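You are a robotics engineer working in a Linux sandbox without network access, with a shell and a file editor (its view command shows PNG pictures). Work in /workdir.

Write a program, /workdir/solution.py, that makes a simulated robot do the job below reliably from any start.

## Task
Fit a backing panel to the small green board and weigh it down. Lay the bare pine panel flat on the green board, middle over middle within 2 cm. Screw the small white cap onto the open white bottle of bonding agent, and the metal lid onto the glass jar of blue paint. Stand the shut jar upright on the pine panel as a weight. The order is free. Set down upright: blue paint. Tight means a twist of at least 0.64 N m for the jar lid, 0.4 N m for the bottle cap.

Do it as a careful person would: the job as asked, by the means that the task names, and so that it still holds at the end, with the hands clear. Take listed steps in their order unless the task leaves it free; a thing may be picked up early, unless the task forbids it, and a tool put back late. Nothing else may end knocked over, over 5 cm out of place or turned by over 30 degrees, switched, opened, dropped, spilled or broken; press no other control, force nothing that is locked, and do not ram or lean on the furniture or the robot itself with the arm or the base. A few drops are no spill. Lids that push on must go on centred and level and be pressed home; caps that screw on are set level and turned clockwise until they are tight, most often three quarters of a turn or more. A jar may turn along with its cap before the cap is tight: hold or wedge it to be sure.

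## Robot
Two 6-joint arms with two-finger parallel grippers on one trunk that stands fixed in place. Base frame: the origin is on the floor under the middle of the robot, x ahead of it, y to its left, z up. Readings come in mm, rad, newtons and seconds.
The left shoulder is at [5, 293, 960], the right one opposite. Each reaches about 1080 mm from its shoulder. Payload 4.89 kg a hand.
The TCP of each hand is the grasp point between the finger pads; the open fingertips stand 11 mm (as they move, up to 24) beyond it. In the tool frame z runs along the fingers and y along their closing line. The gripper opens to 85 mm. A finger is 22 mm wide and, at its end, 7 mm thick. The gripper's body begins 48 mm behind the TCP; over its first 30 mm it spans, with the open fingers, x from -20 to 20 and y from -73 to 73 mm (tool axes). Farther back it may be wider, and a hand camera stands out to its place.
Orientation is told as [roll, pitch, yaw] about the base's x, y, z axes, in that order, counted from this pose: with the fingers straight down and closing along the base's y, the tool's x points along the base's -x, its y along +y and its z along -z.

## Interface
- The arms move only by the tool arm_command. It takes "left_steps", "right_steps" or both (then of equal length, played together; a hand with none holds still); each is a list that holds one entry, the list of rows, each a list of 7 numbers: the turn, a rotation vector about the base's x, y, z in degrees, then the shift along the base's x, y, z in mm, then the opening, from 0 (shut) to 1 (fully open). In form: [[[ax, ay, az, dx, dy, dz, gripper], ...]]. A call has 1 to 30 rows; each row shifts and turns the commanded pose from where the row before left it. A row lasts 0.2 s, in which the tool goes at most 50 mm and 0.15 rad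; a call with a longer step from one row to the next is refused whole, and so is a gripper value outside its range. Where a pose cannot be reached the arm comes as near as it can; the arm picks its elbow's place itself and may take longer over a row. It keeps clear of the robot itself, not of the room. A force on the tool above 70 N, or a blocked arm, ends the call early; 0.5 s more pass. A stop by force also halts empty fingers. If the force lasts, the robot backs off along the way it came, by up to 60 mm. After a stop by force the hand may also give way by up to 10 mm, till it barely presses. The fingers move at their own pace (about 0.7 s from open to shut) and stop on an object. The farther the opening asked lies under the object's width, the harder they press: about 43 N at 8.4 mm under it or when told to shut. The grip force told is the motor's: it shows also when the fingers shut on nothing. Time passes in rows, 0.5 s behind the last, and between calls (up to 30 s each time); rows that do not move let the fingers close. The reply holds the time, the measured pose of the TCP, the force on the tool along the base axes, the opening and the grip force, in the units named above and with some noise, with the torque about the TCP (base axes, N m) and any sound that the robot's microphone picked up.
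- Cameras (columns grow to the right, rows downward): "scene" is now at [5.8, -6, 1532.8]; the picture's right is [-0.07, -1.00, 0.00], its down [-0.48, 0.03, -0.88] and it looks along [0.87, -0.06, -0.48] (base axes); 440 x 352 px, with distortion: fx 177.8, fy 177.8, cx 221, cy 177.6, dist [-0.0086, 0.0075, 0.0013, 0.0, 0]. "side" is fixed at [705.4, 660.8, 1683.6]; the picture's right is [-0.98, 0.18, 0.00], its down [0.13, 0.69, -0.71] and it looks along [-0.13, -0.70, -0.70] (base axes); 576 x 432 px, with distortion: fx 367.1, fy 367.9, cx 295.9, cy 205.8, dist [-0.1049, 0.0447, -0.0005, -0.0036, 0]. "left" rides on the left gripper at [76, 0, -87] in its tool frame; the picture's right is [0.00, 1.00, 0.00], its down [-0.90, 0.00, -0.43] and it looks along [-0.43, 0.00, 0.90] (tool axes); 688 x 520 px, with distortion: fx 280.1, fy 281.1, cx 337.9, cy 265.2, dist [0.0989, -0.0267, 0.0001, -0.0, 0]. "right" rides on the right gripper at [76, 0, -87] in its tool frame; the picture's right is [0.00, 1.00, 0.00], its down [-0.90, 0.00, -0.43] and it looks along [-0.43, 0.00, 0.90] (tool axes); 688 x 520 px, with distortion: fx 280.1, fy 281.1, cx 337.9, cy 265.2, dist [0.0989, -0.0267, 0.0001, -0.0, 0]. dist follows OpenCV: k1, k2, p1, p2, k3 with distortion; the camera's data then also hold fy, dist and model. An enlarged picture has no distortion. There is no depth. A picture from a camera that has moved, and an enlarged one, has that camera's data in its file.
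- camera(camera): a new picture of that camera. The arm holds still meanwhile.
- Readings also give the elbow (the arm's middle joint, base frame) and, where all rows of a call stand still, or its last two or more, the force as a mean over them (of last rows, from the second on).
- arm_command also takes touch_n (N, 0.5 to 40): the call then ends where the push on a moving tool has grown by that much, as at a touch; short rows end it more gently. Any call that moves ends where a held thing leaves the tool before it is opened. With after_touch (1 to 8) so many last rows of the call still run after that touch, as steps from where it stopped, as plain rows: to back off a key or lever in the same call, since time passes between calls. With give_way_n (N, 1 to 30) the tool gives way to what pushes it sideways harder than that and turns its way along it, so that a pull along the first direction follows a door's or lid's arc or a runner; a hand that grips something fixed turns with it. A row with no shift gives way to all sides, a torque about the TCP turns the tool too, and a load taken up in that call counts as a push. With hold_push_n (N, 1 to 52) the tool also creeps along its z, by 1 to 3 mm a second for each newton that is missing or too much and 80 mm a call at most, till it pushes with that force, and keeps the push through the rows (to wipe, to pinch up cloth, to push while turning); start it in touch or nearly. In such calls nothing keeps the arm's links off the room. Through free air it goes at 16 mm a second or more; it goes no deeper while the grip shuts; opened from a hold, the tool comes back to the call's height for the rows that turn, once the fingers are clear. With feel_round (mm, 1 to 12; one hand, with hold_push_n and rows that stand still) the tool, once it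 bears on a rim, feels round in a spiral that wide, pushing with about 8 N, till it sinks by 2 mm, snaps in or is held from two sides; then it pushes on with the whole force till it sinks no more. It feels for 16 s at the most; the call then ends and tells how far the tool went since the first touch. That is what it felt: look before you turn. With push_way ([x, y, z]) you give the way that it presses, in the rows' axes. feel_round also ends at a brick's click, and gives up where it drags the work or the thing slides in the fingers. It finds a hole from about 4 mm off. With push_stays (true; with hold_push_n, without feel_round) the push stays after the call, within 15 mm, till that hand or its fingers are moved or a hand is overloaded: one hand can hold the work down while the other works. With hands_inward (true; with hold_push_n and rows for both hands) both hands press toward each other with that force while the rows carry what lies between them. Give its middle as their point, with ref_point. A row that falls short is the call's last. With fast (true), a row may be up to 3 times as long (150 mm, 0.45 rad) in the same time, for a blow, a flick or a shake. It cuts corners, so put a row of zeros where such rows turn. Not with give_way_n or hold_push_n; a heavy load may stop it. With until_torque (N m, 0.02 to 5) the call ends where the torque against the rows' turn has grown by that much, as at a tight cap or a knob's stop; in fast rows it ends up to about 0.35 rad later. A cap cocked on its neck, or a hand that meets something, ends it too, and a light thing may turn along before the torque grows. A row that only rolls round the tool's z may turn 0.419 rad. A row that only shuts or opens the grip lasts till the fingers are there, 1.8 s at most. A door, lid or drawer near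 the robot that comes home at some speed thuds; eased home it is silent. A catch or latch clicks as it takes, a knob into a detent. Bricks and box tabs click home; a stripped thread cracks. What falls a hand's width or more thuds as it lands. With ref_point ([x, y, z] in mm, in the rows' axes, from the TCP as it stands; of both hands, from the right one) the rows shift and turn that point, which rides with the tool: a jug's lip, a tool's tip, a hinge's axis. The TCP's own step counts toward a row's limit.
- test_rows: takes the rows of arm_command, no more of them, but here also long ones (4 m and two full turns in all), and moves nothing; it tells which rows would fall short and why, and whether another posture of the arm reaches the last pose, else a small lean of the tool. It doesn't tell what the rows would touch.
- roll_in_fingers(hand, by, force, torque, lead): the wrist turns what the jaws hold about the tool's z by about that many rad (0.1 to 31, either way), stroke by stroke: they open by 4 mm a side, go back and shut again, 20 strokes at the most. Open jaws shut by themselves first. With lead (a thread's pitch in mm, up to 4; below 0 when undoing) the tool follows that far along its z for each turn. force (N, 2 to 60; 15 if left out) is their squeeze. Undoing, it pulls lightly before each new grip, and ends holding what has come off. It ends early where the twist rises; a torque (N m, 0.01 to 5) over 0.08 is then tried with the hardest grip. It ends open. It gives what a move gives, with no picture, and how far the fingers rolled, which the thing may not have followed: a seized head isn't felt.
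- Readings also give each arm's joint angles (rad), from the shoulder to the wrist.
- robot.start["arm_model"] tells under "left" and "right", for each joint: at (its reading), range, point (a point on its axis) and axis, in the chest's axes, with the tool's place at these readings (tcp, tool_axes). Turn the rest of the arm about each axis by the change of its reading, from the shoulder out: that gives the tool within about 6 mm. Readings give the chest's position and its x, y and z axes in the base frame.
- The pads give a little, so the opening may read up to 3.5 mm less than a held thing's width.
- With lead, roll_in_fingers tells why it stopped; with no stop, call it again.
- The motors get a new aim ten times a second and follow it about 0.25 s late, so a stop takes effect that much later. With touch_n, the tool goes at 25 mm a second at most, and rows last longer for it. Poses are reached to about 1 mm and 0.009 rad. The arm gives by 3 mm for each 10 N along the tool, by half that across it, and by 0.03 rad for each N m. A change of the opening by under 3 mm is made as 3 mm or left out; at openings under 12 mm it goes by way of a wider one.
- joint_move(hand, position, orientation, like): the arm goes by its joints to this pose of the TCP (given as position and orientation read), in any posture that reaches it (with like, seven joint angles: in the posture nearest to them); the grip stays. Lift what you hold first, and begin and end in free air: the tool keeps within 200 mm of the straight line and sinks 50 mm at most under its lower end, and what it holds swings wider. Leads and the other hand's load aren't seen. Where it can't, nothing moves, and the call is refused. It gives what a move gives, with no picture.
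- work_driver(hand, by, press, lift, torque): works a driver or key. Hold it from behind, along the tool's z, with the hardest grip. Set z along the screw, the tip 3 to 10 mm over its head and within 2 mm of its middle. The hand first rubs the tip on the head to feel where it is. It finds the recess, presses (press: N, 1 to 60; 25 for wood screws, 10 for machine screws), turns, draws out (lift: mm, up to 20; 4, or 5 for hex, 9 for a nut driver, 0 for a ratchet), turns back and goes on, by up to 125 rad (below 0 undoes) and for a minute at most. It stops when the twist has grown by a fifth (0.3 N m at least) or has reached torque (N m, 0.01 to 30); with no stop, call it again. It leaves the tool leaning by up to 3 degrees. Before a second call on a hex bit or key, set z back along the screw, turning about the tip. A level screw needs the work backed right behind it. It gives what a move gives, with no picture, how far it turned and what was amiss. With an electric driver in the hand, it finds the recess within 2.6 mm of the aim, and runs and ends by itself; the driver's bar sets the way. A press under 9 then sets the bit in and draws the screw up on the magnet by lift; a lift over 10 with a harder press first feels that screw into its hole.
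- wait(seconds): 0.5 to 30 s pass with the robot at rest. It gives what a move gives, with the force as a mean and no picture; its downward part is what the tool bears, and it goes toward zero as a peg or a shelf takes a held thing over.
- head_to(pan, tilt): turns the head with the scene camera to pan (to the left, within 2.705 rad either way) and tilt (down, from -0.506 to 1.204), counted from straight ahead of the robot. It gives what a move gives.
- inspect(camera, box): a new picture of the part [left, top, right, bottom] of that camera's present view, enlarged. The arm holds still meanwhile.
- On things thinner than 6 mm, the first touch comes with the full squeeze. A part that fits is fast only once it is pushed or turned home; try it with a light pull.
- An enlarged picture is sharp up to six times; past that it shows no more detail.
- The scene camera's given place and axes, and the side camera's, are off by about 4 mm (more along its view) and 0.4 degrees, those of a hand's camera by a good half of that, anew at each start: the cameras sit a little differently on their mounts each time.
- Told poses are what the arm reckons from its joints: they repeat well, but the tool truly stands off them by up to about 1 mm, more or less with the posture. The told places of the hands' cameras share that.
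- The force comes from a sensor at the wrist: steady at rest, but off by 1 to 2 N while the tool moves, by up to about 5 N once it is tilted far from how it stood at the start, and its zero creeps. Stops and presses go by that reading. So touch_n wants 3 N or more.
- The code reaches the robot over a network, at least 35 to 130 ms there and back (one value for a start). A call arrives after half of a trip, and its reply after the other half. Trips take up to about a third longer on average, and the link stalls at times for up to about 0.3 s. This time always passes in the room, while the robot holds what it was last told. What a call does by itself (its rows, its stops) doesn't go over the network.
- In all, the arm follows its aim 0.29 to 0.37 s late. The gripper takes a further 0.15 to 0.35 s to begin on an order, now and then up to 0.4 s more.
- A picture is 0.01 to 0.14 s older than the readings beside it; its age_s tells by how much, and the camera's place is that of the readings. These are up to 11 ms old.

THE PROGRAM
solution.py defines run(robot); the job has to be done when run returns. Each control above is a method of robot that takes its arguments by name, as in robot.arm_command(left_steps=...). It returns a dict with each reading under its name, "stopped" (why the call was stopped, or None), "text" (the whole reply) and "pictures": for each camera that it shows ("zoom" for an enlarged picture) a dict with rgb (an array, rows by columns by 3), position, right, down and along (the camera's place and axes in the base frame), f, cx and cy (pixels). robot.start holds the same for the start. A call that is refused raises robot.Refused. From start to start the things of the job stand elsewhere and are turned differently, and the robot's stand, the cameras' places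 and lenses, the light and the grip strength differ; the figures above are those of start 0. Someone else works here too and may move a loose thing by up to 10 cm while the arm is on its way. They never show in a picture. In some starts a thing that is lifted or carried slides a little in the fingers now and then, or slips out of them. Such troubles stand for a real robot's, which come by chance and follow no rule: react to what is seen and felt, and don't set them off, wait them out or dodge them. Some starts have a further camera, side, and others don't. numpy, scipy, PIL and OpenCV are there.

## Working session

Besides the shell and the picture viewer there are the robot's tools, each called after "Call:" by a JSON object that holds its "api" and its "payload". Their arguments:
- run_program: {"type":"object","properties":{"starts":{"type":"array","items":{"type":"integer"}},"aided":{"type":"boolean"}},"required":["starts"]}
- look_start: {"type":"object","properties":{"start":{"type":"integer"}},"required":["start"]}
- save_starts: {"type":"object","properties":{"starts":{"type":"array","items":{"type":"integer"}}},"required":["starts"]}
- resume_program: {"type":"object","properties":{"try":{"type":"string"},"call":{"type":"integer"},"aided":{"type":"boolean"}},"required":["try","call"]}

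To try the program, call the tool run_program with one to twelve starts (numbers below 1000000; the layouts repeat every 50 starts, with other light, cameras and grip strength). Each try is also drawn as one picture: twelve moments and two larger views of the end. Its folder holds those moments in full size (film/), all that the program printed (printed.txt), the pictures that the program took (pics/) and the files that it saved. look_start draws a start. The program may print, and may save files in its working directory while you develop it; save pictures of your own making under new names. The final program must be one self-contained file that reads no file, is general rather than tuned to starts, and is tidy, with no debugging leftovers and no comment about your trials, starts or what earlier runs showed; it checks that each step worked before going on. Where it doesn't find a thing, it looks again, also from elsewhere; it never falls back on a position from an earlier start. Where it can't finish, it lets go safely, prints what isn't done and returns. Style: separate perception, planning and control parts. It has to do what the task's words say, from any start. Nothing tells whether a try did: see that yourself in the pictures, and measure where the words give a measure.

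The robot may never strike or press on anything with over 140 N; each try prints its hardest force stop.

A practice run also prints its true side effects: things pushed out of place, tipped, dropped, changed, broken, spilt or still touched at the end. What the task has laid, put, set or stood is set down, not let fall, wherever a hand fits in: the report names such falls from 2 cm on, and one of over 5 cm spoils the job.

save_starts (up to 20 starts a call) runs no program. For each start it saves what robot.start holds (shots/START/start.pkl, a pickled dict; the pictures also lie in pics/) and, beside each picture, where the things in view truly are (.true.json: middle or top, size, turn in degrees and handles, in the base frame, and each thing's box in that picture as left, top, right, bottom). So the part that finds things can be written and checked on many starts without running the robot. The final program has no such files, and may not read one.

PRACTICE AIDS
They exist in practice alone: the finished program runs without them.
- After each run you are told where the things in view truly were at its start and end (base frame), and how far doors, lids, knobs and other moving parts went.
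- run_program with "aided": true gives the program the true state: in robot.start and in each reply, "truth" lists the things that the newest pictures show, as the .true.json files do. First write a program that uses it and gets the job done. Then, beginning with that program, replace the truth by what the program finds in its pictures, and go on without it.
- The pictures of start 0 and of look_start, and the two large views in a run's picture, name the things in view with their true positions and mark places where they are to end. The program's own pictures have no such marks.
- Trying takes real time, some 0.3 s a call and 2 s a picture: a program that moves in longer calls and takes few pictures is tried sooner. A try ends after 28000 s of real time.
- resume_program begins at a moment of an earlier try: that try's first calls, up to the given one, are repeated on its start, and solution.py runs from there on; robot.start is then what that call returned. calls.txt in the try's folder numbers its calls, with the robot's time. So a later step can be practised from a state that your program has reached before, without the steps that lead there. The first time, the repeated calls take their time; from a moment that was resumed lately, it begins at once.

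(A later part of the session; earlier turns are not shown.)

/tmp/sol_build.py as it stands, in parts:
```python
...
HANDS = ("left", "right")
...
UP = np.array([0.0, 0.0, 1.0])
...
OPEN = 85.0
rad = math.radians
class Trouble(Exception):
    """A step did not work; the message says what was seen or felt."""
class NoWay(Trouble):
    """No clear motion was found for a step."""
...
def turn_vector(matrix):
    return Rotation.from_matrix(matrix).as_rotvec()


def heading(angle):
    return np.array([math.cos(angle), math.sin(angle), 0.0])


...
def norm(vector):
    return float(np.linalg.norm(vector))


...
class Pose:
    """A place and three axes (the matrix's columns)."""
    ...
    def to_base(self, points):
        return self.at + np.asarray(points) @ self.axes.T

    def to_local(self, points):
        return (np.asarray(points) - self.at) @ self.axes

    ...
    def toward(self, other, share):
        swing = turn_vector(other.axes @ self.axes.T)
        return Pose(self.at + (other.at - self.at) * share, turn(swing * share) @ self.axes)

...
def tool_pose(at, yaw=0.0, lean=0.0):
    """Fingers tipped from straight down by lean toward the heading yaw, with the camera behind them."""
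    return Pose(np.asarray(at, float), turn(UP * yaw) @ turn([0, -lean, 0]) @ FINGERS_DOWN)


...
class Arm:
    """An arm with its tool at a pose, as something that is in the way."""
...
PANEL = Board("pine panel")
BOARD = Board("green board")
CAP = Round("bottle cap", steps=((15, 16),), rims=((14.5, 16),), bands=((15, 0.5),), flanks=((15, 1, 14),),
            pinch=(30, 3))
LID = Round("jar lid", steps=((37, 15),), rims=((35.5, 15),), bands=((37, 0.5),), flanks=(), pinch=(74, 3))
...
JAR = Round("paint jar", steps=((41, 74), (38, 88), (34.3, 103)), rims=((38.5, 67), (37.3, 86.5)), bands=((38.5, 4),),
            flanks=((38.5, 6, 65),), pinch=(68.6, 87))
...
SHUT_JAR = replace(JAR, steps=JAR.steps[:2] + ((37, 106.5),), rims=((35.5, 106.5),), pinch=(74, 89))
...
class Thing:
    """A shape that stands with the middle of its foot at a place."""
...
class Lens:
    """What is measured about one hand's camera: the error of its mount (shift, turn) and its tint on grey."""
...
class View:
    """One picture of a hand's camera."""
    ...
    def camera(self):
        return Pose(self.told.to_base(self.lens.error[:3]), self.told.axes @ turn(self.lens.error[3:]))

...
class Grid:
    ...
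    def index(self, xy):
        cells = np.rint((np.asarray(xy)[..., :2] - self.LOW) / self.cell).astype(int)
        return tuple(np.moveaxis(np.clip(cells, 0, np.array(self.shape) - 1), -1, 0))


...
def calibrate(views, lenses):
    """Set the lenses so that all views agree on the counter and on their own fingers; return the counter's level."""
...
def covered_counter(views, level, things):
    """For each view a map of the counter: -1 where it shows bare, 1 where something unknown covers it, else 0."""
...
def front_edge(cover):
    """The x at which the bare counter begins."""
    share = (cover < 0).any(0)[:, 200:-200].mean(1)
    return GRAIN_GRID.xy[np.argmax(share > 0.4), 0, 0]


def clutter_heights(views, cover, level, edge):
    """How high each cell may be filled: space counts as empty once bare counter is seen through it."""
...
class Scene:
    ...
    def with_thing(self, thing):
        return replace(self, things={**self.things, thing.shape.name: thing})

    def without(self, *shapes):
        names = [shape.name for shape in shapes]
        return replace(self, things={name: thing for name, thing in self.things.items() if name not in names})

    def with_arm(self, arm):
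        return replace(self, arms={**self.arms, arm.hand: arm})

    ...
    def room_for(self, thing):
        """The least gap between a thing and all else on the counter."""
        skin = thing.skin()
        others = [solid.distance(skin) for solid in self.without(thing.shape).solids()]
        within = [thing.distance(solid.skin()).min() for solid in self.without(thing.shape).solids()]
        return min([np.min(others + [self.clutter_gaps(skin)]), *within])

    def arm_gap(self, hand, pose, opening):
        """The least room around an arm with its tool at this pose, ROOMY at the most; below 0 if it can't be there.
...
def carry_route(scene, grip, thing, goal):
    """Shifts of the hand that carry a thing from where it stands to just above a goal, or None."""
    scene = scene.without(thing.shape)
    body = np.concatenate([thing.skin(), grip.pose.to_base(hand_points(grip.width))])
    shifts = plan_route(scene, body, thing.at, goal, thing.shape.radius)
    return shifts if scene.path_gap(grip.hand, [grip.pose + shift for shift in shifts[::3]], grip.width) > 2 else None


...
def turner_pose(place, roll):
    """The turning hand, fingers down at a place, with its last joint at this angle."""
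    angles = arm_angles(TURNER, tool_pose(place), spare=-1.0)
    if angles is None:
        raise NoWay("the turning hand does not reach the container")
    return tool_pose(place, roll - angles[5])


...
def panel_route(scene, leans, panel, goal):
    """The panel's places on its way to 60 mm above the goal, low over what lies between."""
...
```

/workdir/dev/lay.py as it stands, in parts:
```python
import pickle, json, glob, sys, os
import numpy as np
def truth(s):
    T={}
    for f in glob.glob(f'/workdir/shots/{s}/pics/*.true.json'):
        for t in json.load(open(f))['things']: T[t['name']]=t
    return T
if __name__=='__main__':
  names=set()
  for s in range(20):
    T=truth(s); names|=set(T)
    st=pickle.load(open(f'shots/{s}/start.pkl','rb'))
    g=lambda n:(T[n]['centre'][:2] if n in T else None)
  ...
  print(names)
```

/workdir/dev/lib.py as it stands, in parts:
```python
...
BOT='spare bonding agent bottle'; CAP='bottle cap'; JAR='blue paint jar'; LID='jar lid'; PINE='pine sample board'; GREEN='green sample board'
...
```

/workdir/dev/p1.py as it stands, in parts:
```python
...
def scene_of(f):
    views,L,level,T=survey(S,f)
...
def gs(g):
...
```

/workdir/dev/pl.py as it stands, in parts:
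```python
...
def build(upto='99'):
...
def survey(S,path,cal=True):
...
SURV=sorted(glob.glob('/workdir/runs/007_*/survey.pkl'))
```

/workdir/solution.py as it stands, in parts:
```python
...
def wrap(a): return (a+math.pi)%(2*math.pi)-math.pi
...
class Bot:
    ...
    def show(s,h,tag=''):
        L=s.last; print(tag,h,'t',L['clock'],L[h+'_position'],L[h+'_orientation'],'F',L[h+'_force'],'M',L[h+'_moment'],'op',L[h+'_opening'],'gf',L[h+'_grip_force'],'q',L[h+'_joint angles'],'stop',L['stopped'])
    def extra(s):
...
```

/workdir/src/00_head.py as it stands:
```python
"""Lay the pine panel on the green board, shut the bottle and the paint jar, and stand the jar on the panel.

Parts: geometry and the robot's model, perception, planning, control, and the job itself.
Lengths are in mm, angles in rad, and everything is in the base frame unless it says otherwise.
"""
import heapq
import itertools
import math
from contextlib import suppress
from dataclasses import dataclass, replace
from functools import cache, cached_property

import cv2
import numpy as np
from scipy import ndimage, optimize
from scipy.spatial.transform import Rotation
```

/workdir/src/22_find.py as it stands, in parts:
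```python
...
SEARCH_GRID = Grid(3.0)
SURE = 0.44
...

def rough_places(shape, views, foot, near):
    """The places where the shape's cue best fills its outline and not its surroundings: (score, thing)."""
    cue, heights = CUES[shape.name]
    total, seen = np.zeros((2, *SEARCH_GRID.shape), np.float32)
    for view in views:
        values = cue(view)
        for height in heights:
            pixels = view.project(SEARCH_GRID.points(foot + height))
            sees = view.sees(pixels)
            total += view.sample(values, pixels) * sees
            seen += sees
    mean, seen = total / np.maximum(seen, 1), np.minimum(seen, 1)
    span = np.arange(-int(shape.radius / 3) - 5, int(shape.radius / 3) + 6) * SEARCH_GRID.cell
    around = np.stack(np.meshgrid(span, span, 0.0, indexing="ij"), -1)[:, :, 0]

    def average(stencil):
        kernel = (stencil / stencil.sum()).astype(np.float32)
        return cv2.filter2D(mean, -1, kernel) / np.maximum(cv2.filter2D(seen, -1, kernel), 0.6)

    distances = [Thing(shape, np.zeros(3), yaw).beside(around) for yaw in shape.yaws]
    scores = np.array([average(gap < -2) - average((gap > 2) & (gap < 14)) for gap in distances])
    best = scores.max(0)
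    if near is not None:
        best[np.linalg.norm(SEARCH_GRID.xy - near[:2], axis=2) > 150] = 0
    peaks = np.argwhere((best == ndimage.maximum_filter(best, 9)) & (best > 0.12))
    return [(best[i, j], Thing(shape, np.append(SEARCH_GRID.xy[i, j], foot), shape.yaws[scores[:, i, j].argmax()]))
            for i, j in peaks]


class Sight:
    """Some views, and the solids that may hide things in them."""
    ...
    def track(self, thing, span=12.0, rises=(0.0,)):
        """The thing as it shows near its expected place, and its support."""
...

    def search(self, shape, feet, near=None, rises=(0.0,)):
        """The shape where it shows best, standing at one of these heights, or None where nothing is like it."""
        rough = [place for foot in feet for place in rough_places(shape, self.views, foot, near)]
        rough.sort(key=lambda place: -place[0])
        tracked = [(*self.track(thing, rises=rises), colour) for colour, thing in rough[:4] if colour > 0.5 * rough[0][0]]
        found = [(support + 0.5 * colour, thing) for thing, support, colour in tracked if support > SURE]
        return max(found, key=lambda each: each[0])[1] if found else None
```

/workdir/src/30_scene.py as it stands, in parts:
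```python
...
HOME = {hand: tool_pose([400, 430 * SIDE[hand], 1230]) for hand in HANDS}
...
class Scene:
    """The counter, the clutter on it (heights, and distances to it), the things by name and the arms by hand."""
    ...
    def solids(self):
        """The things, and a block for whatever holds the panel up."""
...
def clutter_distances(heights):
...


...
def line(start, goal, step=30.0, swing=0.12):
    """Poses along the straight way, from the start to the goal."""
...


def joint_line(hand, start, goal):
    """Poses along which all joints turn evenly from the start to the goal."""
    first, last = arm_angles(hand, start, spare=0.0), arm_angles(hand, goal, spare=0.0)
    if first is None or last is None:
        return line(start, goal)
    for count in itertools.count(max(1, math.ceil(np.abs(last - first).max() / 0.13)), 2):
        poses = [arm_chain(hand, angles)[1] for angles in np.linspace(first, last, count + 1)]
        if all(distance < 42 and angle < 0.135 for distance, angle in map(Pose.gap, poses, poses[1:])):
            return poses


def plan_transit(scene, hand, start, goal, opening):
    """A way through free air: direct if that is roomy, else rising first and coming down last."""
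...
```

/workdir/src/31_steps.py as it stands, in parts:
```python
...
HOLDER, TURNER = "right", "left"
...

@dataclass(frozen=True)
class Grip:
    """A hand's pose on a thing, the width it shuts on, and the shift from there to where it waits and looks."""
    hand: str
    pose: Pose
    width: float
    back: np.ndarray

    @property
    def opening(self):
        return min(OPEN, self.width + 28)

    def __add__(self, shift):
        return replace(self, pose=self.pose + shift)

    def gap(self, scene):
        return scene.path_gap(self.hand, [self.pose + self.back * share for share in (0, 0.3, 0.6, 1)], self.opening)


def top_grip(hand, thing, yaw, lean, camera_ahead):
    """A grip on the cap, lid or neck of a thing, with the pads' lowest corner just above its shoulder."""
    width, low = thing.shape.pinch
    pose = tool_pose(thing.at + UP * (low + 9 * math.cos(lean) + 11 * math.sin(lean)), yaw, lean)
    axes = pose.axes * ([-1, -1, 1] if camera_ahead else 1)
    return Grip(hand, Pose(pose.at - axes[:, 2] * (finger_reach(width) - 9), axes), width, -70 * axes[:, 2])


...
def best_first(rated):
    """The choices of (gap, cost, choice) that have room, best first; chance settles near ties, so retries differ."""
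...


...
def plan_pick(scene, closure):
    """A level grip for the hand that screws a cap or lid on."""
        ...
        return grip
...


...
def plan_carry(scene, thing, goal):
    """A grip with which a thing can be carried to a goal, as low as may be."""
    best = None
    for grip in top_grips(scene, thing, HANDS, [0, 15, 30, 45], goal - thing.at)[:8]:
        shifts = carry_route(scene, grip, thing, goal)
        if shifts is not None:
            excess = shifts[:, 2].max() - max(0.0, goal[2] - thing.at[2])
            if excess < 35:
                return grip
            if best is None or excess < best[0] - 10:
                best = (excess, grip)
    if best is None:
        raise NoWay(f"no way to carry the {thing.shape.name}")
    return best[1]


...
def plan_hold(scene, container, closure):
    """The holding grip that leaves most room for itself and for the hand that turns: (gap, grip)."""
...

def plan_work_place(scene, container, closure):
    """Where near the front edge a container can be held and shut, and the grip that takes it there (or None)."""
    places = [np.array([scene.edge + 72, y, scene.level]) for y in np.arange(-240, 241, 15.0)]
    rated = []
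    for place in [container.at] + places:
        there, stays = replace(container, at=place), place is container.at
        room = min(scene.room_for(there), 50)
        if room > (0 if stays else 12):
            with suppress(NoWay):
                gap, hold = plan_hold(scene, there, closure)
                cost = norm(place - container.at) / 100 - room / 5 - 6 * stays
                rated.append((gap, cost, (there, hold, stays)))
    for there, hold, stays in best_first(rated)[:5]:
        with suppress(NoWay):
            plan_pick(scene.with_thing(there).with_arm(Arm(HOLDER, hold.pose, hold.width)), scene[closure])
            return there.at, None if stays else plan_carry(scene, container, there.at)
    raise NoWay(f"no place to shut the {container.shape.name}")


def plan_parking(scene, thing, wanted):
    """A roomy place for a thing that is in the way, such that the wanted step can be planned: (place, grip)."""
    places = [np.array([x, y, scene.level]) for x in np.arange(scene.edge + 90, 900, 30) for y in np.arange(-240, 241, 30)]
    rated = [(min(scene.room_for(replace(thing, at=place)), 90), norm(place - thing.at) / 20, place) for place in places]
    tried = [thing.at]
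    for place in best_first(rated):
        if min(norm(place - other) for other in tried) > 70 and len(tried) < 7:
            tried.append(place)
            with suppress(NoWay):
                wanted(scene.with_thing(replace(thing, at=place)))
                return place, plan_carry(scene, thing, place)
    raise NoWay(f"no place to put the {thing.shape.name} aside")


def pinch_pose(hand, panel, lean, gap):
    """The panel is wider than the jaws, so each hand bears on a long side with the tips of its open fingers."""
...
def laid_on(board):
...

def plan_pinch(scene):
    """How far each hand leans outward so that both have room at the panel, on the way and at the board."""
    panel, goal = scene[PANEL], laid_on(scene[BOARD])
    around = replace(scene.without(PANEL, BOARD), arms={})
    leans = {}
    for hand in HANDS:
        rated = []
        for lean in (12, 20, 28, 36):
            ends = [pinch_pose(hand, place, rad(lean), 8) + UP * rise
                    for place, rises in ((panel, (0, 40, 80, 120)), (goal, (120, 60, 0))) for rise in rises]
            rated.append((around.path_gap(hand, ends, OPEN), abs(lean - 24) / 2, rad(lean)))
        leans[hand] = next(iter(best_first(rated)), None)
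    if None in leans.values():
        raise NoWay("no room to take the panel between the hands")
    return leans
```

```bash
cd /workdir; python - <<'EOF'
import re
s=open('src/31_steps.py').read()
# plan records and step planners
s=s.replace('''def top_grip(hand, thing''','''@dataclass(frozen=True)
class Carry:
    thing: Thing
    grip: Grip
    goal: np.ndarray


@dataclass(frozen=True)
class Shutting:
    container: Thing
    closure: Thing
    hold: Grip


@dataclass(frozen=True)
class Laying:
    leans: dict


def top_grip(hand, thing''',1)
s=s.replace('''            if excess < 35:
                return grip
''','''            if excess < 35:
                return Carry(thing, grip, goal)
''').replace('''        raise NoWay(f"no way to carry the {thing.shape.name}")
    return best[1]
''','''        raise NoWay(f"no way to carry the {thing.shape.name}")
    return Carry(thing, best[1], goal)
''')
a=s.index('def plan_work_place'); b=s.index('def plan_parking')
s=s[:a]+'''def plan_shutting(scene, shape, closure):
    """Shut a container where it stands if it can be held there, else first carry it to the counter's front edge."""
    container = scene[shape]

    def shutting(there):
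        gap, hold = plan_hold(scene, there, closure)
        plan_pick(scene.with_thing(there).with_arm(Arm(HOLDER, hold.pose, hold.width)), scene[closure])
        return Shutting(there, scene[closure], hold)

    with suppress(NoWay):
        return shutting(container)
    rated = []
    for y in np.arange(-240, 241, 15.0):
        there = replace(container, at=np.array([scene.edge + 72, y, scene.level]))
        room = min(scene.room_for(there), 50)
        with suppress(NoWay):
            if room > 12:
                rated.append((plan_hold(scene, there, closure)[0], norm(there.at - container.at) / 100 - room / 5, there))
    for there in best_first(rated)[:5]:
        with suppress(NoWay):
            shutting(there)
            return plan_carry(scene, container, there.at)
    raise NoWay(f"no place to shut the {shape.name}")


def plan_standing(scene):
    return plan_carry(scene, scene[JAR], scene[PANEL].at + UP * PANEL.height)


'''+s[b:]
s=s.replace('''such that the wanted step can be planned: (place, grip)."""''','''such that the wanted step can be planned."""''').replace("return place, plan_carry(scene, thing, place)","return plan_carry(scene, thing, place)")
a=s.index('def plan_pinch')
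s=s[:a]+'''def plan_laying(scene):
    """How far each hand leans outward so that both have room at the panel and at the board."""
    ends = scene[PANEL], laid_on(scene[BOARD])
    around = replace(scene.without(PANEL, BOARD), arms={})
    leans = {}
    for hand in HANDS:
        rated = []
        for lean in (12, 20, 28, 36):
            gap = min(around.arm_gap(hand, pinch_pose(hand, place, rad(lean), 8) + UP * rise, OPEN)
                      for place in ends for rise in (0, 30, 60, 100))
            rated.append((gap, abs(lean - 24) / 2, rad(lean)))
        leans[hand] = next(iter(best_first(rated)), None)
    if None in leans.values():
        raise NoWay("no room to take the panel between the hands")
    return Laying(leans)


def plan_next(scene, planners):
    """The first of the wanted steps that has room; if none has, a carry that makes room for one."""
    reasons = []
    for planner in planners:
        try:
            return planner(scene)
        except NoWay as reason:
            reasons.append(str(reason))
    for planner, thing in itertools.product(planners, scene.things.values()):
        if isinstance(thing.shape, Round) and thing.at[2] < scene.level + 10:
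            with suppress(NoWay):
                planner(scene.without(thing.shape))
                return plan_parking(scene, thing, planner)
    raise NoWay("; ".join(reasons))
'''
open('src/31_steps.py','w').write(s)

s=open('src/22_find.py').read()
s=s.replace("def rough_places(shape, views, foot, near):","def rough_places(shape, views, foot):").replace('''    if near is not None:
        best[np.linalg.norm(SEARCH_GRID.xy - near[:2], axis=2) > 150] = 0
''','').replace("def search(self, shape, feet, near=None, rises=(0.0,)):","def search(self, shape, feet, rises=(0.0,)):").replace("rough_places(shape, self.views, foot, near)","rough_places(shape, self.views, foot)")
s=s.rstrip('\n')+'''


def find_things(views, level, shapes):
    """The things of these shapes that the views show, by name. Tall ones come first, as they hide parts of others."""
    things = {}
    for shape in shapes:
        sight = Sight(views, things.values())
        if shape is PANEL:
            thing = sight.search(shape, level + np.array([0, BOARD.height, 75]), rises=(-6, -3, 0, 3, 6))
        elif shape is SHUT_JAR:
            thing = sight.search(shape, [level, level + BOARD.height + PANEL.height])
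        else:
            thing = sight.search(shape, [level])
        panel = things.get(PANEL.name)
        if shape is BOARD and thing is None and panel and abs(panel.at[2] - level - BOARD.height) < 5:
            covered, support = sight.track(Thing(BOARD, np.append(panel.at[:2], level), panel.yaw), span=20)
            thing = covered if support > SURE else None
        if thing is not None:
            things[shape.name] = thing
    return things


'''
open('src/22_find.py','w').write(s)
EOF
cat > dev/f4.py <<'EOF'
from pl import *
S=build('31')
SH={BOT:S.BOTTLE,JAR:S.JAR,PINE:S.PANEL,GREEN:S.BOARD,LID:S.LID,CAP:S.CAP}
for f in SURV:
    views,L,level,T=survey(S,f); t=time.time()
    th=S.find_things(views,level,list(SH.values())); o=[]
    for n,sh in SH.items():
        x=th.get(sh.name)
        if x is None: o.append(sh.name+' MISSING'); continue
        o.append(f"{sh.name[-5:]} {x.at-[*T[n]['centre'][:2],T[n]['foot_top_z'][0]]} {S.Sight(views).support(x):.2f}")
    print(f[-18:-11],round(time.time()-t,1),*o)
EOF
cd dev; python f4.py
```

```text
_start0 3.6 ottle [-0.39 -0.97  0.9 ] 0.78 t jar [0.02 0.91 0.58] 0.58 panel [ 0.36 -1.2   0.23] 0.82 board [-0.5  -1.23  0.68] 0.71 r lid [-0.74 -0.76  0.73] 0.82 e cap [-0.13 -1.04  0.11] 0.79
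start51 3.5 ottle [-1.11 -0.49  0.01] 0.64 t jar [-0.24 -0.57 -0.09] 0.62 panel [-0.62 -0.21 -0.42] 0.79 board [ 0.13 -0.5  -0.38] 0.73 r lid [-0.82 -0.13 -0.14] 0.77 e cap [-0.58 -0.13 -0.46] 0.76
start52 3.3 ottle [-0.27  0.53 -0.11] 0.76 t jar [-0.13  0.69 -0.1 ] 0.55 panel [-0.15  0.52 -0.44] 0.80 board [-0.16 -0.07 -0.59] 0.73 r lid [-1.    0.44 -0.13] 0.78 e cap [-0.41  0.66 -0.49] 0.76
start54 3.3 ottle [-0.33 -0.51  1.12] 0.71 t jar [0.66 0.52 1.14] 0.66 panel [-0.13  0.71 -0.08] 0.79 board [ 1.   -0.88 -0.63] 0.77 r lid [ 0.2  -0.13  0.75] 0.73 e cap [0.06 0.27 0.26] 0.65
start55 3.2 ottle [-1.45 -0.92  0.67] 0.78 t jar [-0.33 -0.79 -0.25] 0.65 panel [-0.62 -0.78 -0.47] 0.82 board [ 0.31 -0.22 -0.82] 0.80 r lid [-0.57 -0.43 -0.76] 0.81 e cap [-0.13 -0.58 -1.04] 0.78
start57 3.2 ottle [-0.1  -0.07  1.28] 0.77 t jar [-0.23 -2.08  1.2 ] 0.57 panel [ 0.27 -0.11  0.57] 0.82 board [ 0.36 -0.54  1.11] 0.69 r lid [0.2  0.07 0.97] 0.80 e cap [0.38 0.   0.42] 0.79
start61 3.4 ottle [-0.11 -0.4   0.65] 0.72 t jar [-2.56 -0.93  0.64] 0.62 panel [ 0.26 -0.29 -0.23] 0.79 board [ 0.06 -0.77 -0.21] 0.74 r lid [-0.75 -0.33  0.38] 0.78 e cap [-0.   -0.26  0.01] 0.67
start62 3.3 ottle [ 0.18 -0.5   1.29] 0.77 t jar [ 0.34 -0.69  1.15] 0.60 panel [ 0.14 -0.22  0.68] 0.78 board [ 0.73 -1.45  0.82] 0.74 r lid [ 0.4  -0.61  0.92] 0.79 e cap [ 0.37 -0.56  0.93] 0.58
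start63 3.2 ottle [-0.42  0.3   1.48] 0.66 t jar [-0.34 -1.36  0.82] 0.64 panel [0.27 0.03 0.23] 0.83 board [ 0.22 -1.52  0.71] 0.74 r lid [-0.09 -0.65  0.7 ] 0.81 e cap [ 0.08 -0.44  0.67] 0.83
start64 3.4 ottle [-0.01 -0.83 -0.02] 0.78 t jar [ 0.94 -0.7  -0.19] 0.58 panel [ 0.17 -1.5  -0.66] 0.81 board [ 0.28 -0.49 -0.55] 0.76 r lid [-0.37 -0.39 -0.46] 0.81 e cap [-0.04 -0.83 -0.72] 0.77
start67 3.4 ottle [-0.45 -0.05  0.35] 0.80 t jar [-0.36 -0.62  0.58] 0.65 panel [-0.2  -0.43 -0.09] 0.82 board [-0.49 -0.83  0.15] 0.74 r lid [-1.32 -0.35  0.29] 0.81 e cap [-0.49 -0.23 -0.09] 0.74
start68 3.2 ottle [-0.9  -0.04  2.32] 0.75 t jar [ 0.83 -0.1   0.35] 0.63 panel [ 0.07 -0.52  0.  ] 0.83 board [-0.5  -0.57  0.25] 0.75 r lid [-1.01 -0.26  0.27] 0.80 e cap [-0.47 -0.36  0.08] 0.80
```

```bash
cd /workdir; cat > src/40_arms.py <<'EOF'
# ======================================================================================================
# Control: the arms and their cameras
# ======================================================================================================

STILL = np.zeros(6)
ROWS_PER_CALL = 30


def steps_along(poses):
    """The turn (degrees) and shift from each pose to the next."""
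    return [np.concatenate([np.degrees(turn_vector(b.axes @ a.axes.T)), b.at - a.at]) for a, b in zip(poses, poses[1:])]


class Arms:
    """Moves both arms and keeps their latest readings."""

    def __init__(self, robot):
        self.robot, self.reading = robot, robot.start
        self.asked = dict.fromkeys(HANDS, OPEN)
        self.lenses = {hand: Lens() for hand in HANDS}

    def read(self, hand, name):
        return np.array(self.reading[f"{hand}_{name}"], float)

    def pose(self, hand):
        axes = Rotation.from_euler("xyz", self.read(hand, "orientation")).as_matrix() @ FINGERS_DOWN
        return Pose(self.read(hand, "position"), axes)

    def opening(self, hand):
        return float(self.read(hand, "opening"))

    def view(self, hand):
        return View(self.robot.camera(camera=hand)["pictures"][hand], self.opening(hand), self.lenses[hand])

    def play(self, steps, **options):
        """Play each hand's steps together; return why the robot stopped them early, or None."""
        count = max(map(len, steps.values()))
        rows = {hand: [[*map(float, step), self.asked[hand] / OPEN] for step in own + [STILL] * (count - len(own))]
                for hand, own in steps.items()}
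        for first in range(0, count, ROWS_PER_CALL):
            part = {f"{hand}_steps": [own[first:first + ROWS_PER_CALL]] for hand, own in rows.items()}
            try:
                self.reading = self.robot.arm_command(**part, **options)
            except self.robot.Refused as refusal:
                raise Trouble(f"a motion was refused: {refusal}") from refusal
            if self.reading["stopped"]:
                break
        return self.reading["stopped"]

    def follow(self, paths, **options):
        """Take each hand along its poses, the first of which is where it is."""
        stopped = self.play({hand: steps_along(poses) + [STILL] for hand, poses in paths.items()}, **options)
        if stopped:
            raise Trouble(stopped)
        if any(self.pose(hand).gap(poses[-1])[0] > 10 for hand, poses in paths.items()):
            raise Trouble("an arm fell short of its aim")

    def move(self, goals, step=30.0, **options):
        """Take each hand straight to its goal."""
        self.follow({hand: line(self.pose(hand), goal, step) for hand, goal in goals.items()}, **options)

    def settle(self, goals):
        """Take each hand straight to a near goal, and make up for what it misses by."""
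        for _ in range(3):
            misses = [self.pose(hand).gap(goal) for hand, goal in goals.items()]
            if all(distance < 0.5 and angle < 0.008 for distance, angle in misses):
                break
            self.move(goals, 10.0)

    def approach(self, goals):
        """Go slowly to goals that lie close to things; a touch on the way is trouble."""
        self.move(goals, 5.0, touch_n=8)
        self.settle(goals)

    def touch_down(self, hands, depth):
        """Lower the hands gently until they meet something, by depth at the most; return whether they did."""
        steps = [np.array([0, 0, 0, 0, 0, -1.25])] * math.ceil(depth / 1.25)
        return bool(self.play(dict.fromkeys(hands, steps), touch_n=4))

    def rest(self):
        """Stand still for a moment, so that the forces are read as means."""
        self.reading = self.robot.wait(seconds=0.5)

    def set_opening(self, hand, opening):
        self.asked[hand] = opening
        self.play({hand: [STILL]})

    def holds(self, hand, width):
        return width - 6 < self.opening(hand) < width + 3


EOF
cat > src/50_hands.py <<'EOF'
# ======================================================================================================
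# Control: carrying out the planned steps
# ======================================================================================================

ROLL_END = 2.75
SEATED_DEPTH = {CAP: 6.0, LID: 8.5}     # how far the foot lies under the rim: on the thread's start, and when tight
TIGHT_DEPTH = 11.3
SNUG_TORQUE = {CAP: 0.12, LID: 0.2}
LEAST_TORQUE = {CAP: 0.4, LID: 0.64}


class Worker:
    """Carries out planned steps in a scene, and checks by sight and feel as it goes."""

    def __init__(self, arms, scene):
        self.arms, self.planned = arms, scene

    @property
    def scene(self):
        arms = {hand: Arm(hand, self.arms.pose(hand), self.arms.opening(hand)) for hand in HANDS}
        return replace(self.planned, arms=arms)

    def sight(self, hands):
        return Sight(self.arms.view(hand) for hand in hands)

    def confirm(self, sight, thing, rises=(0.0,)):
        """The thing's exact place as the hands see it from close by."""
        others = self.planned.without(thing.shape).solids()
        found, support = Sight(sight.views, others).track(thing, rises=rises)
        if support < SURE:
            raise Trouble(f"the {thing.shape.name} is not where it was expected")
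        self.planned = self.planned.with_thing(found)
        return found

    def travel(self, hand, goal):
        self.arms.follow({hand: plan_transit(self.scene, hand, self.arms.pose(hand), goal, self.arms.asked[hand])})

    def take(self, grip, thing):
        """Go to a thing, look where exactly it is, and shut the hand on it; return the grip and the thing as found."""
        self.arms.asked[grip.hand] = grip.opening
        self.travel(grip.hand, grip.pose + grip.back)
        found = self.confirm(self.sight([grip.hand]), thing)
        grip += found.at - thing.at
        self.arms.move({grip.hand: grip.pose + grip.back})
        with self.backing_off(grip, always=False):
            self.arms.approach({grip.hand: grip.pose})
            self.arms.set_opening(grip.hand, 0)
            self.expect_held(grip, thing)
        return grip, found

    def expect_held(self, grip, thing):
        if not self.arms.holds(grip.hand, grip.width):
            raise Trouble(f"the {thing.shape.name} is not between the fingers")

    @contextmanager
    def backing_off(self, grip, always=True):
        """Open the hand and draw it back after a block, or only if the block meets trouble."""
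        try:
            yield
        except Trouble:
            always = True
            raise
        finally:
            if always:
                self.arms.set_opening(grip.hand, grip.opening)
                self.arms.move({grip.hand: self.arms.pose(grip.hand) + grip.back}, 10.0)

    def carry(self, plan):
        grip, thing = self.take(plan.grip, plan.thing)
        hand = grip.hand
        with self.backing_off(grip):
            shifts = carry_route(self.scene, grip, thing, plan.goal)
            if shifts is None:
                raise NoWay(f"no way to carry the {thing.shape.name}")
            start = self.arms.pose(hand)
            path = smooth_path([start] + [start + shift for shift in shifts], 20.0)
            self.arms.follow({hand: path})
            self.expect_held(grip, thing)
            self.arms.move({hand: start + (plan.goal - thing.at + UP * 10)}, 10.0)
            if not self.arms.touch_down([hand], 20):
                raise Trouble(f"the {thing.shape.name} met nothing to stand on")
        self.planned = self.planned.with_thing(replace(thing, at=plan.goal))

    def lay(self, plan):
        def pinch(place, gap, rise=0.0):
            return {hand: pinch_pose(hand, place, plan.leans[hand], gap) + UP * rise for hand in HANDS}

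        panel, board = self.planned[PANEL], self.planned[BOARD]
        for hand, pose in pinch(panel, 8, 90).items():
            self.arms.asked[hand] = OPEN
            self.travel(hand, pose)
        panel = self.confirm(self.sight(HANDS), panel)
        self.arms.move(pinch(panel, 8, 90))
        self.arms.approach(pinch(panel, 8))
        self.arms.rest()
        idle = self.squeeze(panel)
        self.arms.move(pinch(panel, 0), 2.0)
        gap = 0.0
        for _ in range(4):
            missing = 9.0 - (self.squeeze(panel) - idle)
            if missing < 2:
                break
            before, gap = pinch(panel, gap), gap - min(2.0, missing / 2.6)
            self.arms.follow({hand: line(before[hand], pose, 1.0) + [pose] * 2 for hand, pose in pinch(panel, gap).items()})
        else:
            raise Trouble("the panel is not between the hands")
        route = smooth_path([place.pose for place in [panel] + panel_route(self.scene, plan.leans, panel, laid_on(board))], 25.0)
        places = [Thing(PANEL, pose.at, turn_vector(pose.axes)[2]) for pose in route]
        self.arms.follow({hand: [pinch(place, gap)[hand] for place in places] for hand in HANDS})
        sight = self.sight(HANDS)
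        held = self.confirm(sight, places[-1], rises=(-4, -2, 0, 2))
        goal = laid_on(self.confirm(sight, board))
        above = Thing(PANEL, places[-1].at + goal.at + UP * 8 - held.at, places[-1].yaw + wrap(goal.yaw - held.yaw, math.pi))
        places = [Thing(PANEL, pose.at, turn_vector(pose.axes)[2]) for pose in line(places[-1].pose, above.pose, 6.0)]
        self.arms.follow({hand: [pinch(place, gap)[hand] for place in places] for hand in HANDS})
        self.arms.touch_down(HANDS, 16)
        outward = {hand: pinch(above, 8)[hand].at - pinch(above, 0)[hand].at for hand in HANDS}
        self.arms.move({hand: self.arms.pose(hand) + outward[hand] for hand in HANDS}, 2.0)
        self.arms.move({hand: self.arms.pose(hand) + UP * 90 for hand in HANDS}, 15.0)
        self.planned = self.planned.with_thing(goal)

    def squeeze(self, panel):
        """The force with which the panel pushes the hands apart."""
        across = heading(wrap(panel.yaw, math.pi) + math.pi / 2)
        return (self.arms.read("left", "force") - self.arms.read("right", "force")) @ across / 2

    def shut(self, plan):
        hold, container = self.take(plan.hold, plan.container)
        with self.backing_off(hold):
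            grip, closure = self.take(plan_pick(self.scene, plan.closure), plan.closure)
            with self.backing_off(grip):
                foot = self.arms.pose(TURNER).to_local(closure.at)
                foot = self.set_on(container, closure, foot)
                depth = container.top - self.run_down(closure.shape, foot)
                print("depth", depth)
                self.tighten(closure.shape)
            self.travel(TURNER, HOME[TURNER])

    def set_on(self, container, closure, foot):
        """Set the held closure on the neck; foot is its foot in the tool frame. Return the height of its foot."""
        arms, shape = self.arms, closure.shape
        hover = turner_pose(container.at + UP * (container.shape.height + 30 + foot[2]), ROLL_END)
        lifted = arms.pose(TURNER) + UP * (hover.at[2] - arms.pose(TURNER).at[2])
        aside = hover + hover.axes[:, 0] * -(2 * shape.radius - 20)
        arms.follow({TURNER: line(arms.pose(TURNER), lifted, 20.0)[:-1] + joint_line(TURNER, lifted, aside)})
        sight = self.sight([TURNER])
        tool = sight.views[0].tool
        held = self.confirm(sight, Thing(shape, tool.to_base(foot)), rises=(-4, -2, 0, 2))
        neck = self.confirm(sight, container).at + UP * container.shape.height
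        foot = tool.to_local(held.at)

        def placed(height):
            return {TURNER: Pose(neck + UP * height - hover.axes @ foot, hover.axes)}

        arms.move(placed(30))
        self.sight([TURNER])
        arms.move(placed(5), 10.0)
        arms.settle(placed(5))
        arms.touch_down([TURNER], 20)
        depth = neck[2] - arms.pose(TURNER).to_base(foot)[2]
        print("touch depth", depth)
        if depth < SEATED_DEPTH[shape] - 3:
            arms.play({TURNER: [STILL] * 3}, hold_push_n=8, feel_round=4)
            print("felt depth", neck[2] - arms.pose(TURNER).to_base(foot)[2])
        return arms.pose(TURNER).to_base(foot)[2]

    def regrip(self, shape, roll, opening):
        """Open, turn the hand back to this angle of its last joint, and shut to this opening."""
        arms = self.arms
        arms.set_opening(TURNER, min(OPEN, shape.pinch[0] + 12))
        back = math.degrees(roll - arms.read(TURNER, "joint angles")[-1])
        count = math.ceil(abs(back) / 20)
        arms.play({TURNER: [np.array([0, 0, back / count, 0, 0, 0])] * count + [STILL] * 2})
        idle = arms.read(TURNER, "moment")[2]
        arms.set_opening(TURNER, opening)
        return idle

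    def run_down(self, shape, height):
        """Turn the closure clockwise, stroke by stroke, until it gets snug; return the height of its foot then."""
        arms, light = self.arms, shape.pinch[0] - 2.5
        arms.set_opening(TURNER, light)
        for _ in range(4):
            above = arms.pose(TURNER).at[2] - height
            count = int(math.degrees(arms.read(TURNER, "joint angles")[-1] + ROLL_END) / 10.5)
            stopped = arms.play({TURNER: [np.array([0, 0, -10.5, 0, 0, 0])] * count},
                                hold_push_n=6, until_torque=SNUG_TORQUE[shape])
            height = arms.pose(TURNER).at[2] - above
            if stopped:
                return height
            self.regrip(shape, ROLL_END, light)
        raise Trouble(f"the {shape.name} turns and turns without getting tight")

    def tighten(self, shape):
        """Turn on in small steps with the hardest grip until the wrist feels well over the least torque."""
        arms = self.arms
        roll = arms.read(TURNER, "joint angles")[-1]
        idle = self.regrip(shape, max(roll + 0.01, -1.5), 0)
        wanted, torques = 1.35 * LEAST_TORQUE[shape], [0.0]
        while torques[-1] < wanted and len(torques) < 30:
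            degrees = np.clip((wanted - torques[-1]) / 0.3, 0.4, 1.5)
            arms.play({TURNER: [np.array([0, 0, -degrees, 0, 0, 0])] + [STILL] * 3})
            torques.append(arms.read(TURNER, "moment")[2] - idle)
        print("torques", np.round(torques, 2))
        arms.play({TURNER: [np.array([0, 0, torques[-1] / 0.5, 0, 0, 0]), STILL]})
        if max(torques) < 1.1 * LEAST_TORQUE[shape]:
            raise Trouble(f"the {shape.name} did not get tight")


EOF
cat > src/60_job.py <<'EOF'
# ======================================================================================================
# The job: look, choose the next step, do it, and look again
# ======================================================================================================

# Place, yaw and lean (degrees) from which the left hand looks at the counter; the right hand mirrors them.
STATIONS = (((600, 340, 1230), 0, 18), ((620, 135, 1230), 0, 16), ((720, 230, 1150), -80, 0))
FURTHER_STATIONS = (((690, 150, 1170), -25, 25), ((560, 450, 1180), 10, 20))
ROUNDS = 18


class Job:
    def __init__(self, robot):
        self.arms = Arms(robot)
        self.level, self.scene = None, None
        self.shut = set()

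    def look_from(self, stations):
        views = []
        for (x, y, z), yaw, lean in stations:
            poses = {hand: tool_pose([x, y * SIDE[hand], z], rad(yaw) * SIDE[hand], rad(lean)) for hand in HANDS}
            self.arms.move(poses, 45.0)
            views += [self.arms.view(hand) for hand in HANDS]
        return views

    def shapes(self):
        bottle = [SHUT_BOTTLE] if BOTTLE.name in self.shut else [BOTTLE, CAP]
        jar = [SHUT_JAR] if JAR.name in self.shut else [JAR, LID]
        return [bottle[0], jar[0], PANEL, BOARD, *bottle[1:], *jar[1:]]

    def survey(self):
        """Find all things anew; where one is missing, look from further places too."""
        self.arms.asked = dict.fromkeys(HANDS, OPEN)
        views = self.look_from(STATIONS)
        if self.level is None:
            self.level = calibrate(views, list(self.arms.lenses.values()))
        things = find_things(views, self.level, self.shapes())
        if len(things) < len(self.shapes()):
            views += self.look_from(FURTHER_STATIONS)
            things = find_things(views, self.level, self.shapes())
        self.arms.move(HOME, 45.0)
        cover = covered_counter(views, self.level, things.values())
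        edge = front_edge(cover)
        clutter = clutter_heights(views, cover, self.level, edge)
        arms = {hand: Arm(hand, HOME[hand], OPEN) for hand in HANDS}
        self.scene = Scene(self.level, edge, clutter, clutter_distances(clutter), things, arms)

    def lies_on(self, upper, lower, within):
        upper, lower = self.scene.things.get(upper.name), self.scene.things.get(lower.name)
        return bool(upper and lower) and abs(upper.at[2] - lower.top) < 5 and norm((upper.at - lower.at)[:2]) < within

    def undone(self):
        """What is still to do, each with its planner, or with None while it has to wait for another step."""
        laid, jar_shut = self.lies_on(PANEL, BOARD, 12), JAR.name in self.shut
        steps = [("lay the panel on the green board", laid, plan_laying),
                 ("shut the paint jar", jar_shut, partial(plan_shutting, shape=JAR, closure=LID)),
                 ("stand the jar on the panel", self.lies_on(JAR, PANEL, 15), plan_standing if laid and jar_shut else None),
                 ("shut the bottle", BOTTLE.name in self.shut, partial(plan_shutting, shape=BOTTLE, closure=CAP))]
        return {words: planner for words, done, planner in steps if not done}

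    def do(self, plan):
        worker = Worker(self.arms, self.scene)
        try:
            if isinstance(plan, Carry):
                worker.carry(plan)
            elif isinstance(plan, Laying):
                worker.lay(plan)
            else:
                worker.shut(plan)
                self.shut.add(plan.container.shape.name)
        finally:
            for hand in HANDS:
                worker.travel(hand, HOME[hand])


def run(robot):
    job = Job(robot)
    for _ in range(ROUNDS):
        try:
            job.survey()
            if not job.undone():
                print("The job is done.")
                return
            job.do(plan_next(job.scene, [planner for planner in job.undone().values() if planner]))
        except Trouble as trouble:
            print("Trouble:", trouble)
    print("Not done:", "; ".join(job.undone()))
EOF
python - <<'EOF'
s=open('/workdir/src/00_head.py').read()
s=s.replace("from contextlib import suppress","from contextlib import contextmanager, suppress").replace("import cache, cached_property","import cache, cached_property, partial")
open('/workdir/src/00_head.py','w').write(s)
s=open('/workdir/src/30_scene.py').read()
s=s.replace('''def joint_line(''','''def smooth_path(poses, step):
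    """The same way in steps of this length at the most, gathering speed at its start and losing it at its end."""
    along = np.cumsum([0.0] + [distance + 200 * angle + 1e-6 for distance, angle in map(Pose.gap, poses, poses[1:])])
    speeds = np.arange(1, math.ceil(along[-1] / step) + 5)
    speeds = np.minimum(np.minimum(speeds, speeds[::-1]), 5)
    places = np.interp(np.cumsum(speeds) / speeds.sum() * along[-1], along, np.arange(len(poses)))
    return poses[:1] + [poses[int(k)].toward(poses[math.ceil(k)], k % 1) for k in places]


def joint_line(''',1)
open('/workdir/src/30_scene.py','w').write(s)
EOF
cat > dev/tail.py <<'EOF'


# ---------------------------------------------------------------- DEBUG TAIL (dev only)
import pickle, time, traceback, os
np.set_printoptions(precision=2, suppress=True, linewidth=200)
TN = {'pine panel': 'pine sample board', 'green board': 'green sample board', 'bottle': 'spare bonding agent bottle',
      'paint jar': 'blue paint jar', 'jar lid': 'jar lid', 'bottle cap': 'bottle cap'}
DBG = dict(truth={}, n=0, clock=0, views=[], moved={})
def _tat(name):
    t = DBG['truth'].get(TN[name])
    return None if t is None else np.array([*t['centre'][:2], t['foot_top_z'][0]])
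def _err(th):
    t = _tat(th.shape.name)
    if t is None: return ''
    T = DBG['truth'][TN[th.shape.name]]
    return f"err {th.at - t}" + (f" dyaw {np.degrees(wrap(th.yaw - rad(T['yaw']), math.pi)):.1f}" if isinstance(th.shape, Board) else '') + (f" TILT {T['tilt']}" if T['tilt'] > 2 else '')
class Spy:
    def __init__(s, r): s.r = r; s.start = r.start; s.Refused = r.Refused; s.note(r.start)
    def note(s, rep):
        for t in rep.get('truth') or []:
            o = DBG['truth'].get(t['name'])
            if o and t['name'] in TN.values() and norm(np.array(o['centre']) - t['centre']) > 15:
                print(f"      truth: {t['name'][-10:]} {o['centre']} -> {t['centre']} tilt {t['tilt']}")
            DBG['truth'][t['name']] = t
    def __getattr__(s, name):
        def call(**k):
            DBG['n'] += 1
            rep = getattr(s.r, name)(**k)
            if 'clock' in rep:
                DBG['clock'] = rep['clock']
                hs = [h for h in HANDS if h + '_steps' in k] or HANDS
                ex = [l for l in rep['text'].split('\n') if not l.startswith(('left', 'right', 'chest', 'head pan', 'clock', 'stopped'))]
                o = {a: b for a, b in k.items() if not a.endswith('_steps')}
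                print(f"   #{DBG['n']} t{rep['clock']:.0f}", *[f"{h[0]}{len(k.get(h + '_steps', [[]])[0])} {rep[h + '_position']} F{rep[h + '_force']} M{rep[h + '_moment'][2]} op{rep[h + '_opening']} g{rep[h + '_grip_force']} q{rep[h + '_joint angles'][-1]:.2f}" for h in hs], o or '', (rep['stopped'] or '')[:150], ex or '')
            s.note(rep)
            return rep
        return call
_view = Arms.view
def view(self, hand):
    pic = self.robot.camera(camera=hand)["pictures"][hand]
    v = View(pic, self.opening(hand), self.lenses[hand])
    v.rec = dict(pic=pic, op=self.opening(hand), hand=hand, truth=dict(DBG['truth']), n=DBG['n'])
    return v
Arms.view = view
def _dump(tag, views, **more):
    pickle.dump(dict(log=[v.rec for v in views], lens=[(v.lens.error, v.lens.tint) for v in views], truth=dict(DBG['truth']), **more), open(f"{DBG['n']:03d}_{tag}.pkl", 'wb'))
_sight = Worker.sight
def sight(self, hands):
    s = _sight(self, hands); _dump('look', s.views, level=self.planned.level, things={k: (t.at, t.yaw, t.shape.height) for k, t in self.planned.things.items()}); return s
Worker.sight = sight
_track = Sight.track
def track(self, thing, *a, **k):
    r = _track(self, thing, *a, **k)
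    if len(self.views) <= 2: print(f"  track {thing.shape.name} moved {r[0].at - thing.at} support {r[1]:.2f} {_err(r[0])}")
    return r
Sight.track = track
_find = find_things
def find_things(views, level, shapes, *a, **k):
    t = time.process_time(); th = _find(views, level, shapes, *a, **k)
    print(f"SURVEY #{DBG['n']} t{DBG['clock']:.0f} level {level:.1f} cpu {time.process_time() - t:.1f}", 'MISSING' * (len(th) < len(shapes)), [s.name for s in shapes if s.name not in th] or '')
    for x in th.values(): print(f"  {x.shape.name} {x.at} {Sight(views).support(x):.2f} {_err(x)}")
    _dump('survey', views, level=level, shapes=[(s.name, s.height) for s in shapes])
    return th
_do = Job.do
def do(self, plan):
    if isinstance(plan, Carry):
        z = plan.grip.pose.axes[:, 2]
        print('STEP carry', plan.thing.shape.name, plan.thing.at, '->', plan.goal, plan.grip.hand, 'lean %.0f' % np.degrees(np.arccos(min(1, -z[2]))))
    elif isinstance(plan, Laying): print('STEP lay', np.degrees(list(plan.leans.values())))
    else: print('STEP shut', plan.container.shape.name)
    _do(self, plan)
Job.do = do
_run = run
def run(robot):
    try: _run(Spy(robot))
    except Exception: traceback.print_exc(file=__import__('sys').stdout); raise
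    print('END t', DBG['clock'], 'cpu %.0f' % time.process_time())
EOF
cat > dev/build.sh <<'EOF'
#!/bin/bash
# dev/build.sh [debug]  -> solution.py
cd /workdir; cat src/*.py > solution.py
if [ "$1" = debug ]; then cat dev/tail.py >> solution.py; fi
python -c "import ast;ast.parse(open('/workdir/solution.py').read())" && wc -l solution.py
EOF
chmod +x dev/build.sh; dev/build.sh debug; python -m pyflakes solution.py 2>&1 | head; df -h /workdir | tail -1
cat > dev/p3.py <<'EOF'
from p1 import *
from functools import partial
for f in SURV:
    sc=scene_of(f); t=time.time(); o=[]
    for P in (S.plan_laying,partial(S.plan_shutting,shape=S.JAR,closure=S.LID),partial(S.plan_shutting,shape=S.BOTTLE,closure=S.CAP)):
        try:
            p=P(sc)
            if isinstance(p,S.Carry):
                w=S.plan_transit(sc,p.grip.hand,S.HOME[p.grip.hand],p.grip.pose+p.grip.back,p.grip.opening); o.append(f'carry {gs(p.grip)} {p.goal} n{len(w)}')
            elif isinstance(p,S.Laying):
                o.append('lay '+str([len(S.plan_transit(sc,h,S.HOME[h],S.pinch_pose(h,sc[S.PANEL],p.leans[h],8)+S.UP*90,85)) for h in S.HANDS]))
            else: o.append('shut n%d'%len(S.plan_transit(sc,'right',S.HOME['right'],p.hold.pose+p.hold.back,85)))
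        except S.NoWay as e: o.append(str(e))
    print(f[-18:-11],round(time.time()-t,1),o)
EOF
cd dev; python p3.py
```

```text
1657 solution.py
python3.13: No module named pyflakes
/dev/vda        252G  1.7G   80G   3% /
_start0 2.9 ['lay [27, 16]', 'carry l lean30 cam150 [610.5   30.   910.83] n19', 'carry l lean15 cam150 [610.5   30.   910.83] n24']
start51 3.2 ['lay [26, 15]', 'carry l lean15 cam180 [609.    90.   909.86] n21', 'carry r lean30 cam-150 [609.    90.   909.86] n15']
start52 3.0 ['lay [26, 15]', 'carry l lean30 cam165 [609.    90.   909.81] n21', 'carry l lean15 cam180 [609.    90.   909.81] n17']
start54 3.7 ['lay [25, 15]', 'carry r lean0 cam-150 [612.    90.   910.62] n24', 'carry l lean45 cam165 [612.   -90.   910.62] n22']
start55 2.8 ['lay [27, 16]', 'carry l lean15 cam165 [607.5  30.  909.5] n19', 'carry r lean30 cam165 [607.5  30.  909.5] n15']
start57 3.1 ['lay [30, 16]', 'no clear way for the left hand', 'carry r lean15 cam-165 [612.   -15.   911.25] n20']
start61 1.1 ['no room to take the panel between the hands', 'no clear way for the left hand', 'shut n28']
start62 3.4 ['lay [26, 15]', 'carry r lean30 cam-165 [610.5  -60.   911.08] n21', 'carry l lean0 cam165 [610.5   90.   911.08] n18']
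start63 2.7 ['lay [30, 17]', 'carry l lean30 cam165 [610.5  -15.   910.82] n23', 'carry r lean30 cam150 [610.5  -15.   910.82] n13']
start64 3.6 ['lay [25, 16]', 'carry l lean15 cam165 [609.    90.   909.45] n18', 'carry r lean15 cam-165 [609.    90.   909.45] n24']
start67 3.5 ['no room to take the panel between the hands', 'carry r lean30 cam180 [610.5   30.   910.37] n20', 'carry r lean0 cam-165 [610.5   45.   910.37] n15']
start68 2.6 ['lay [29, 17]', 'carry r lean15 cam180 [609.   -15.   910.32] n18', 'carry r lean45 cam-165 [609.   -15.   910.32] n22']
```

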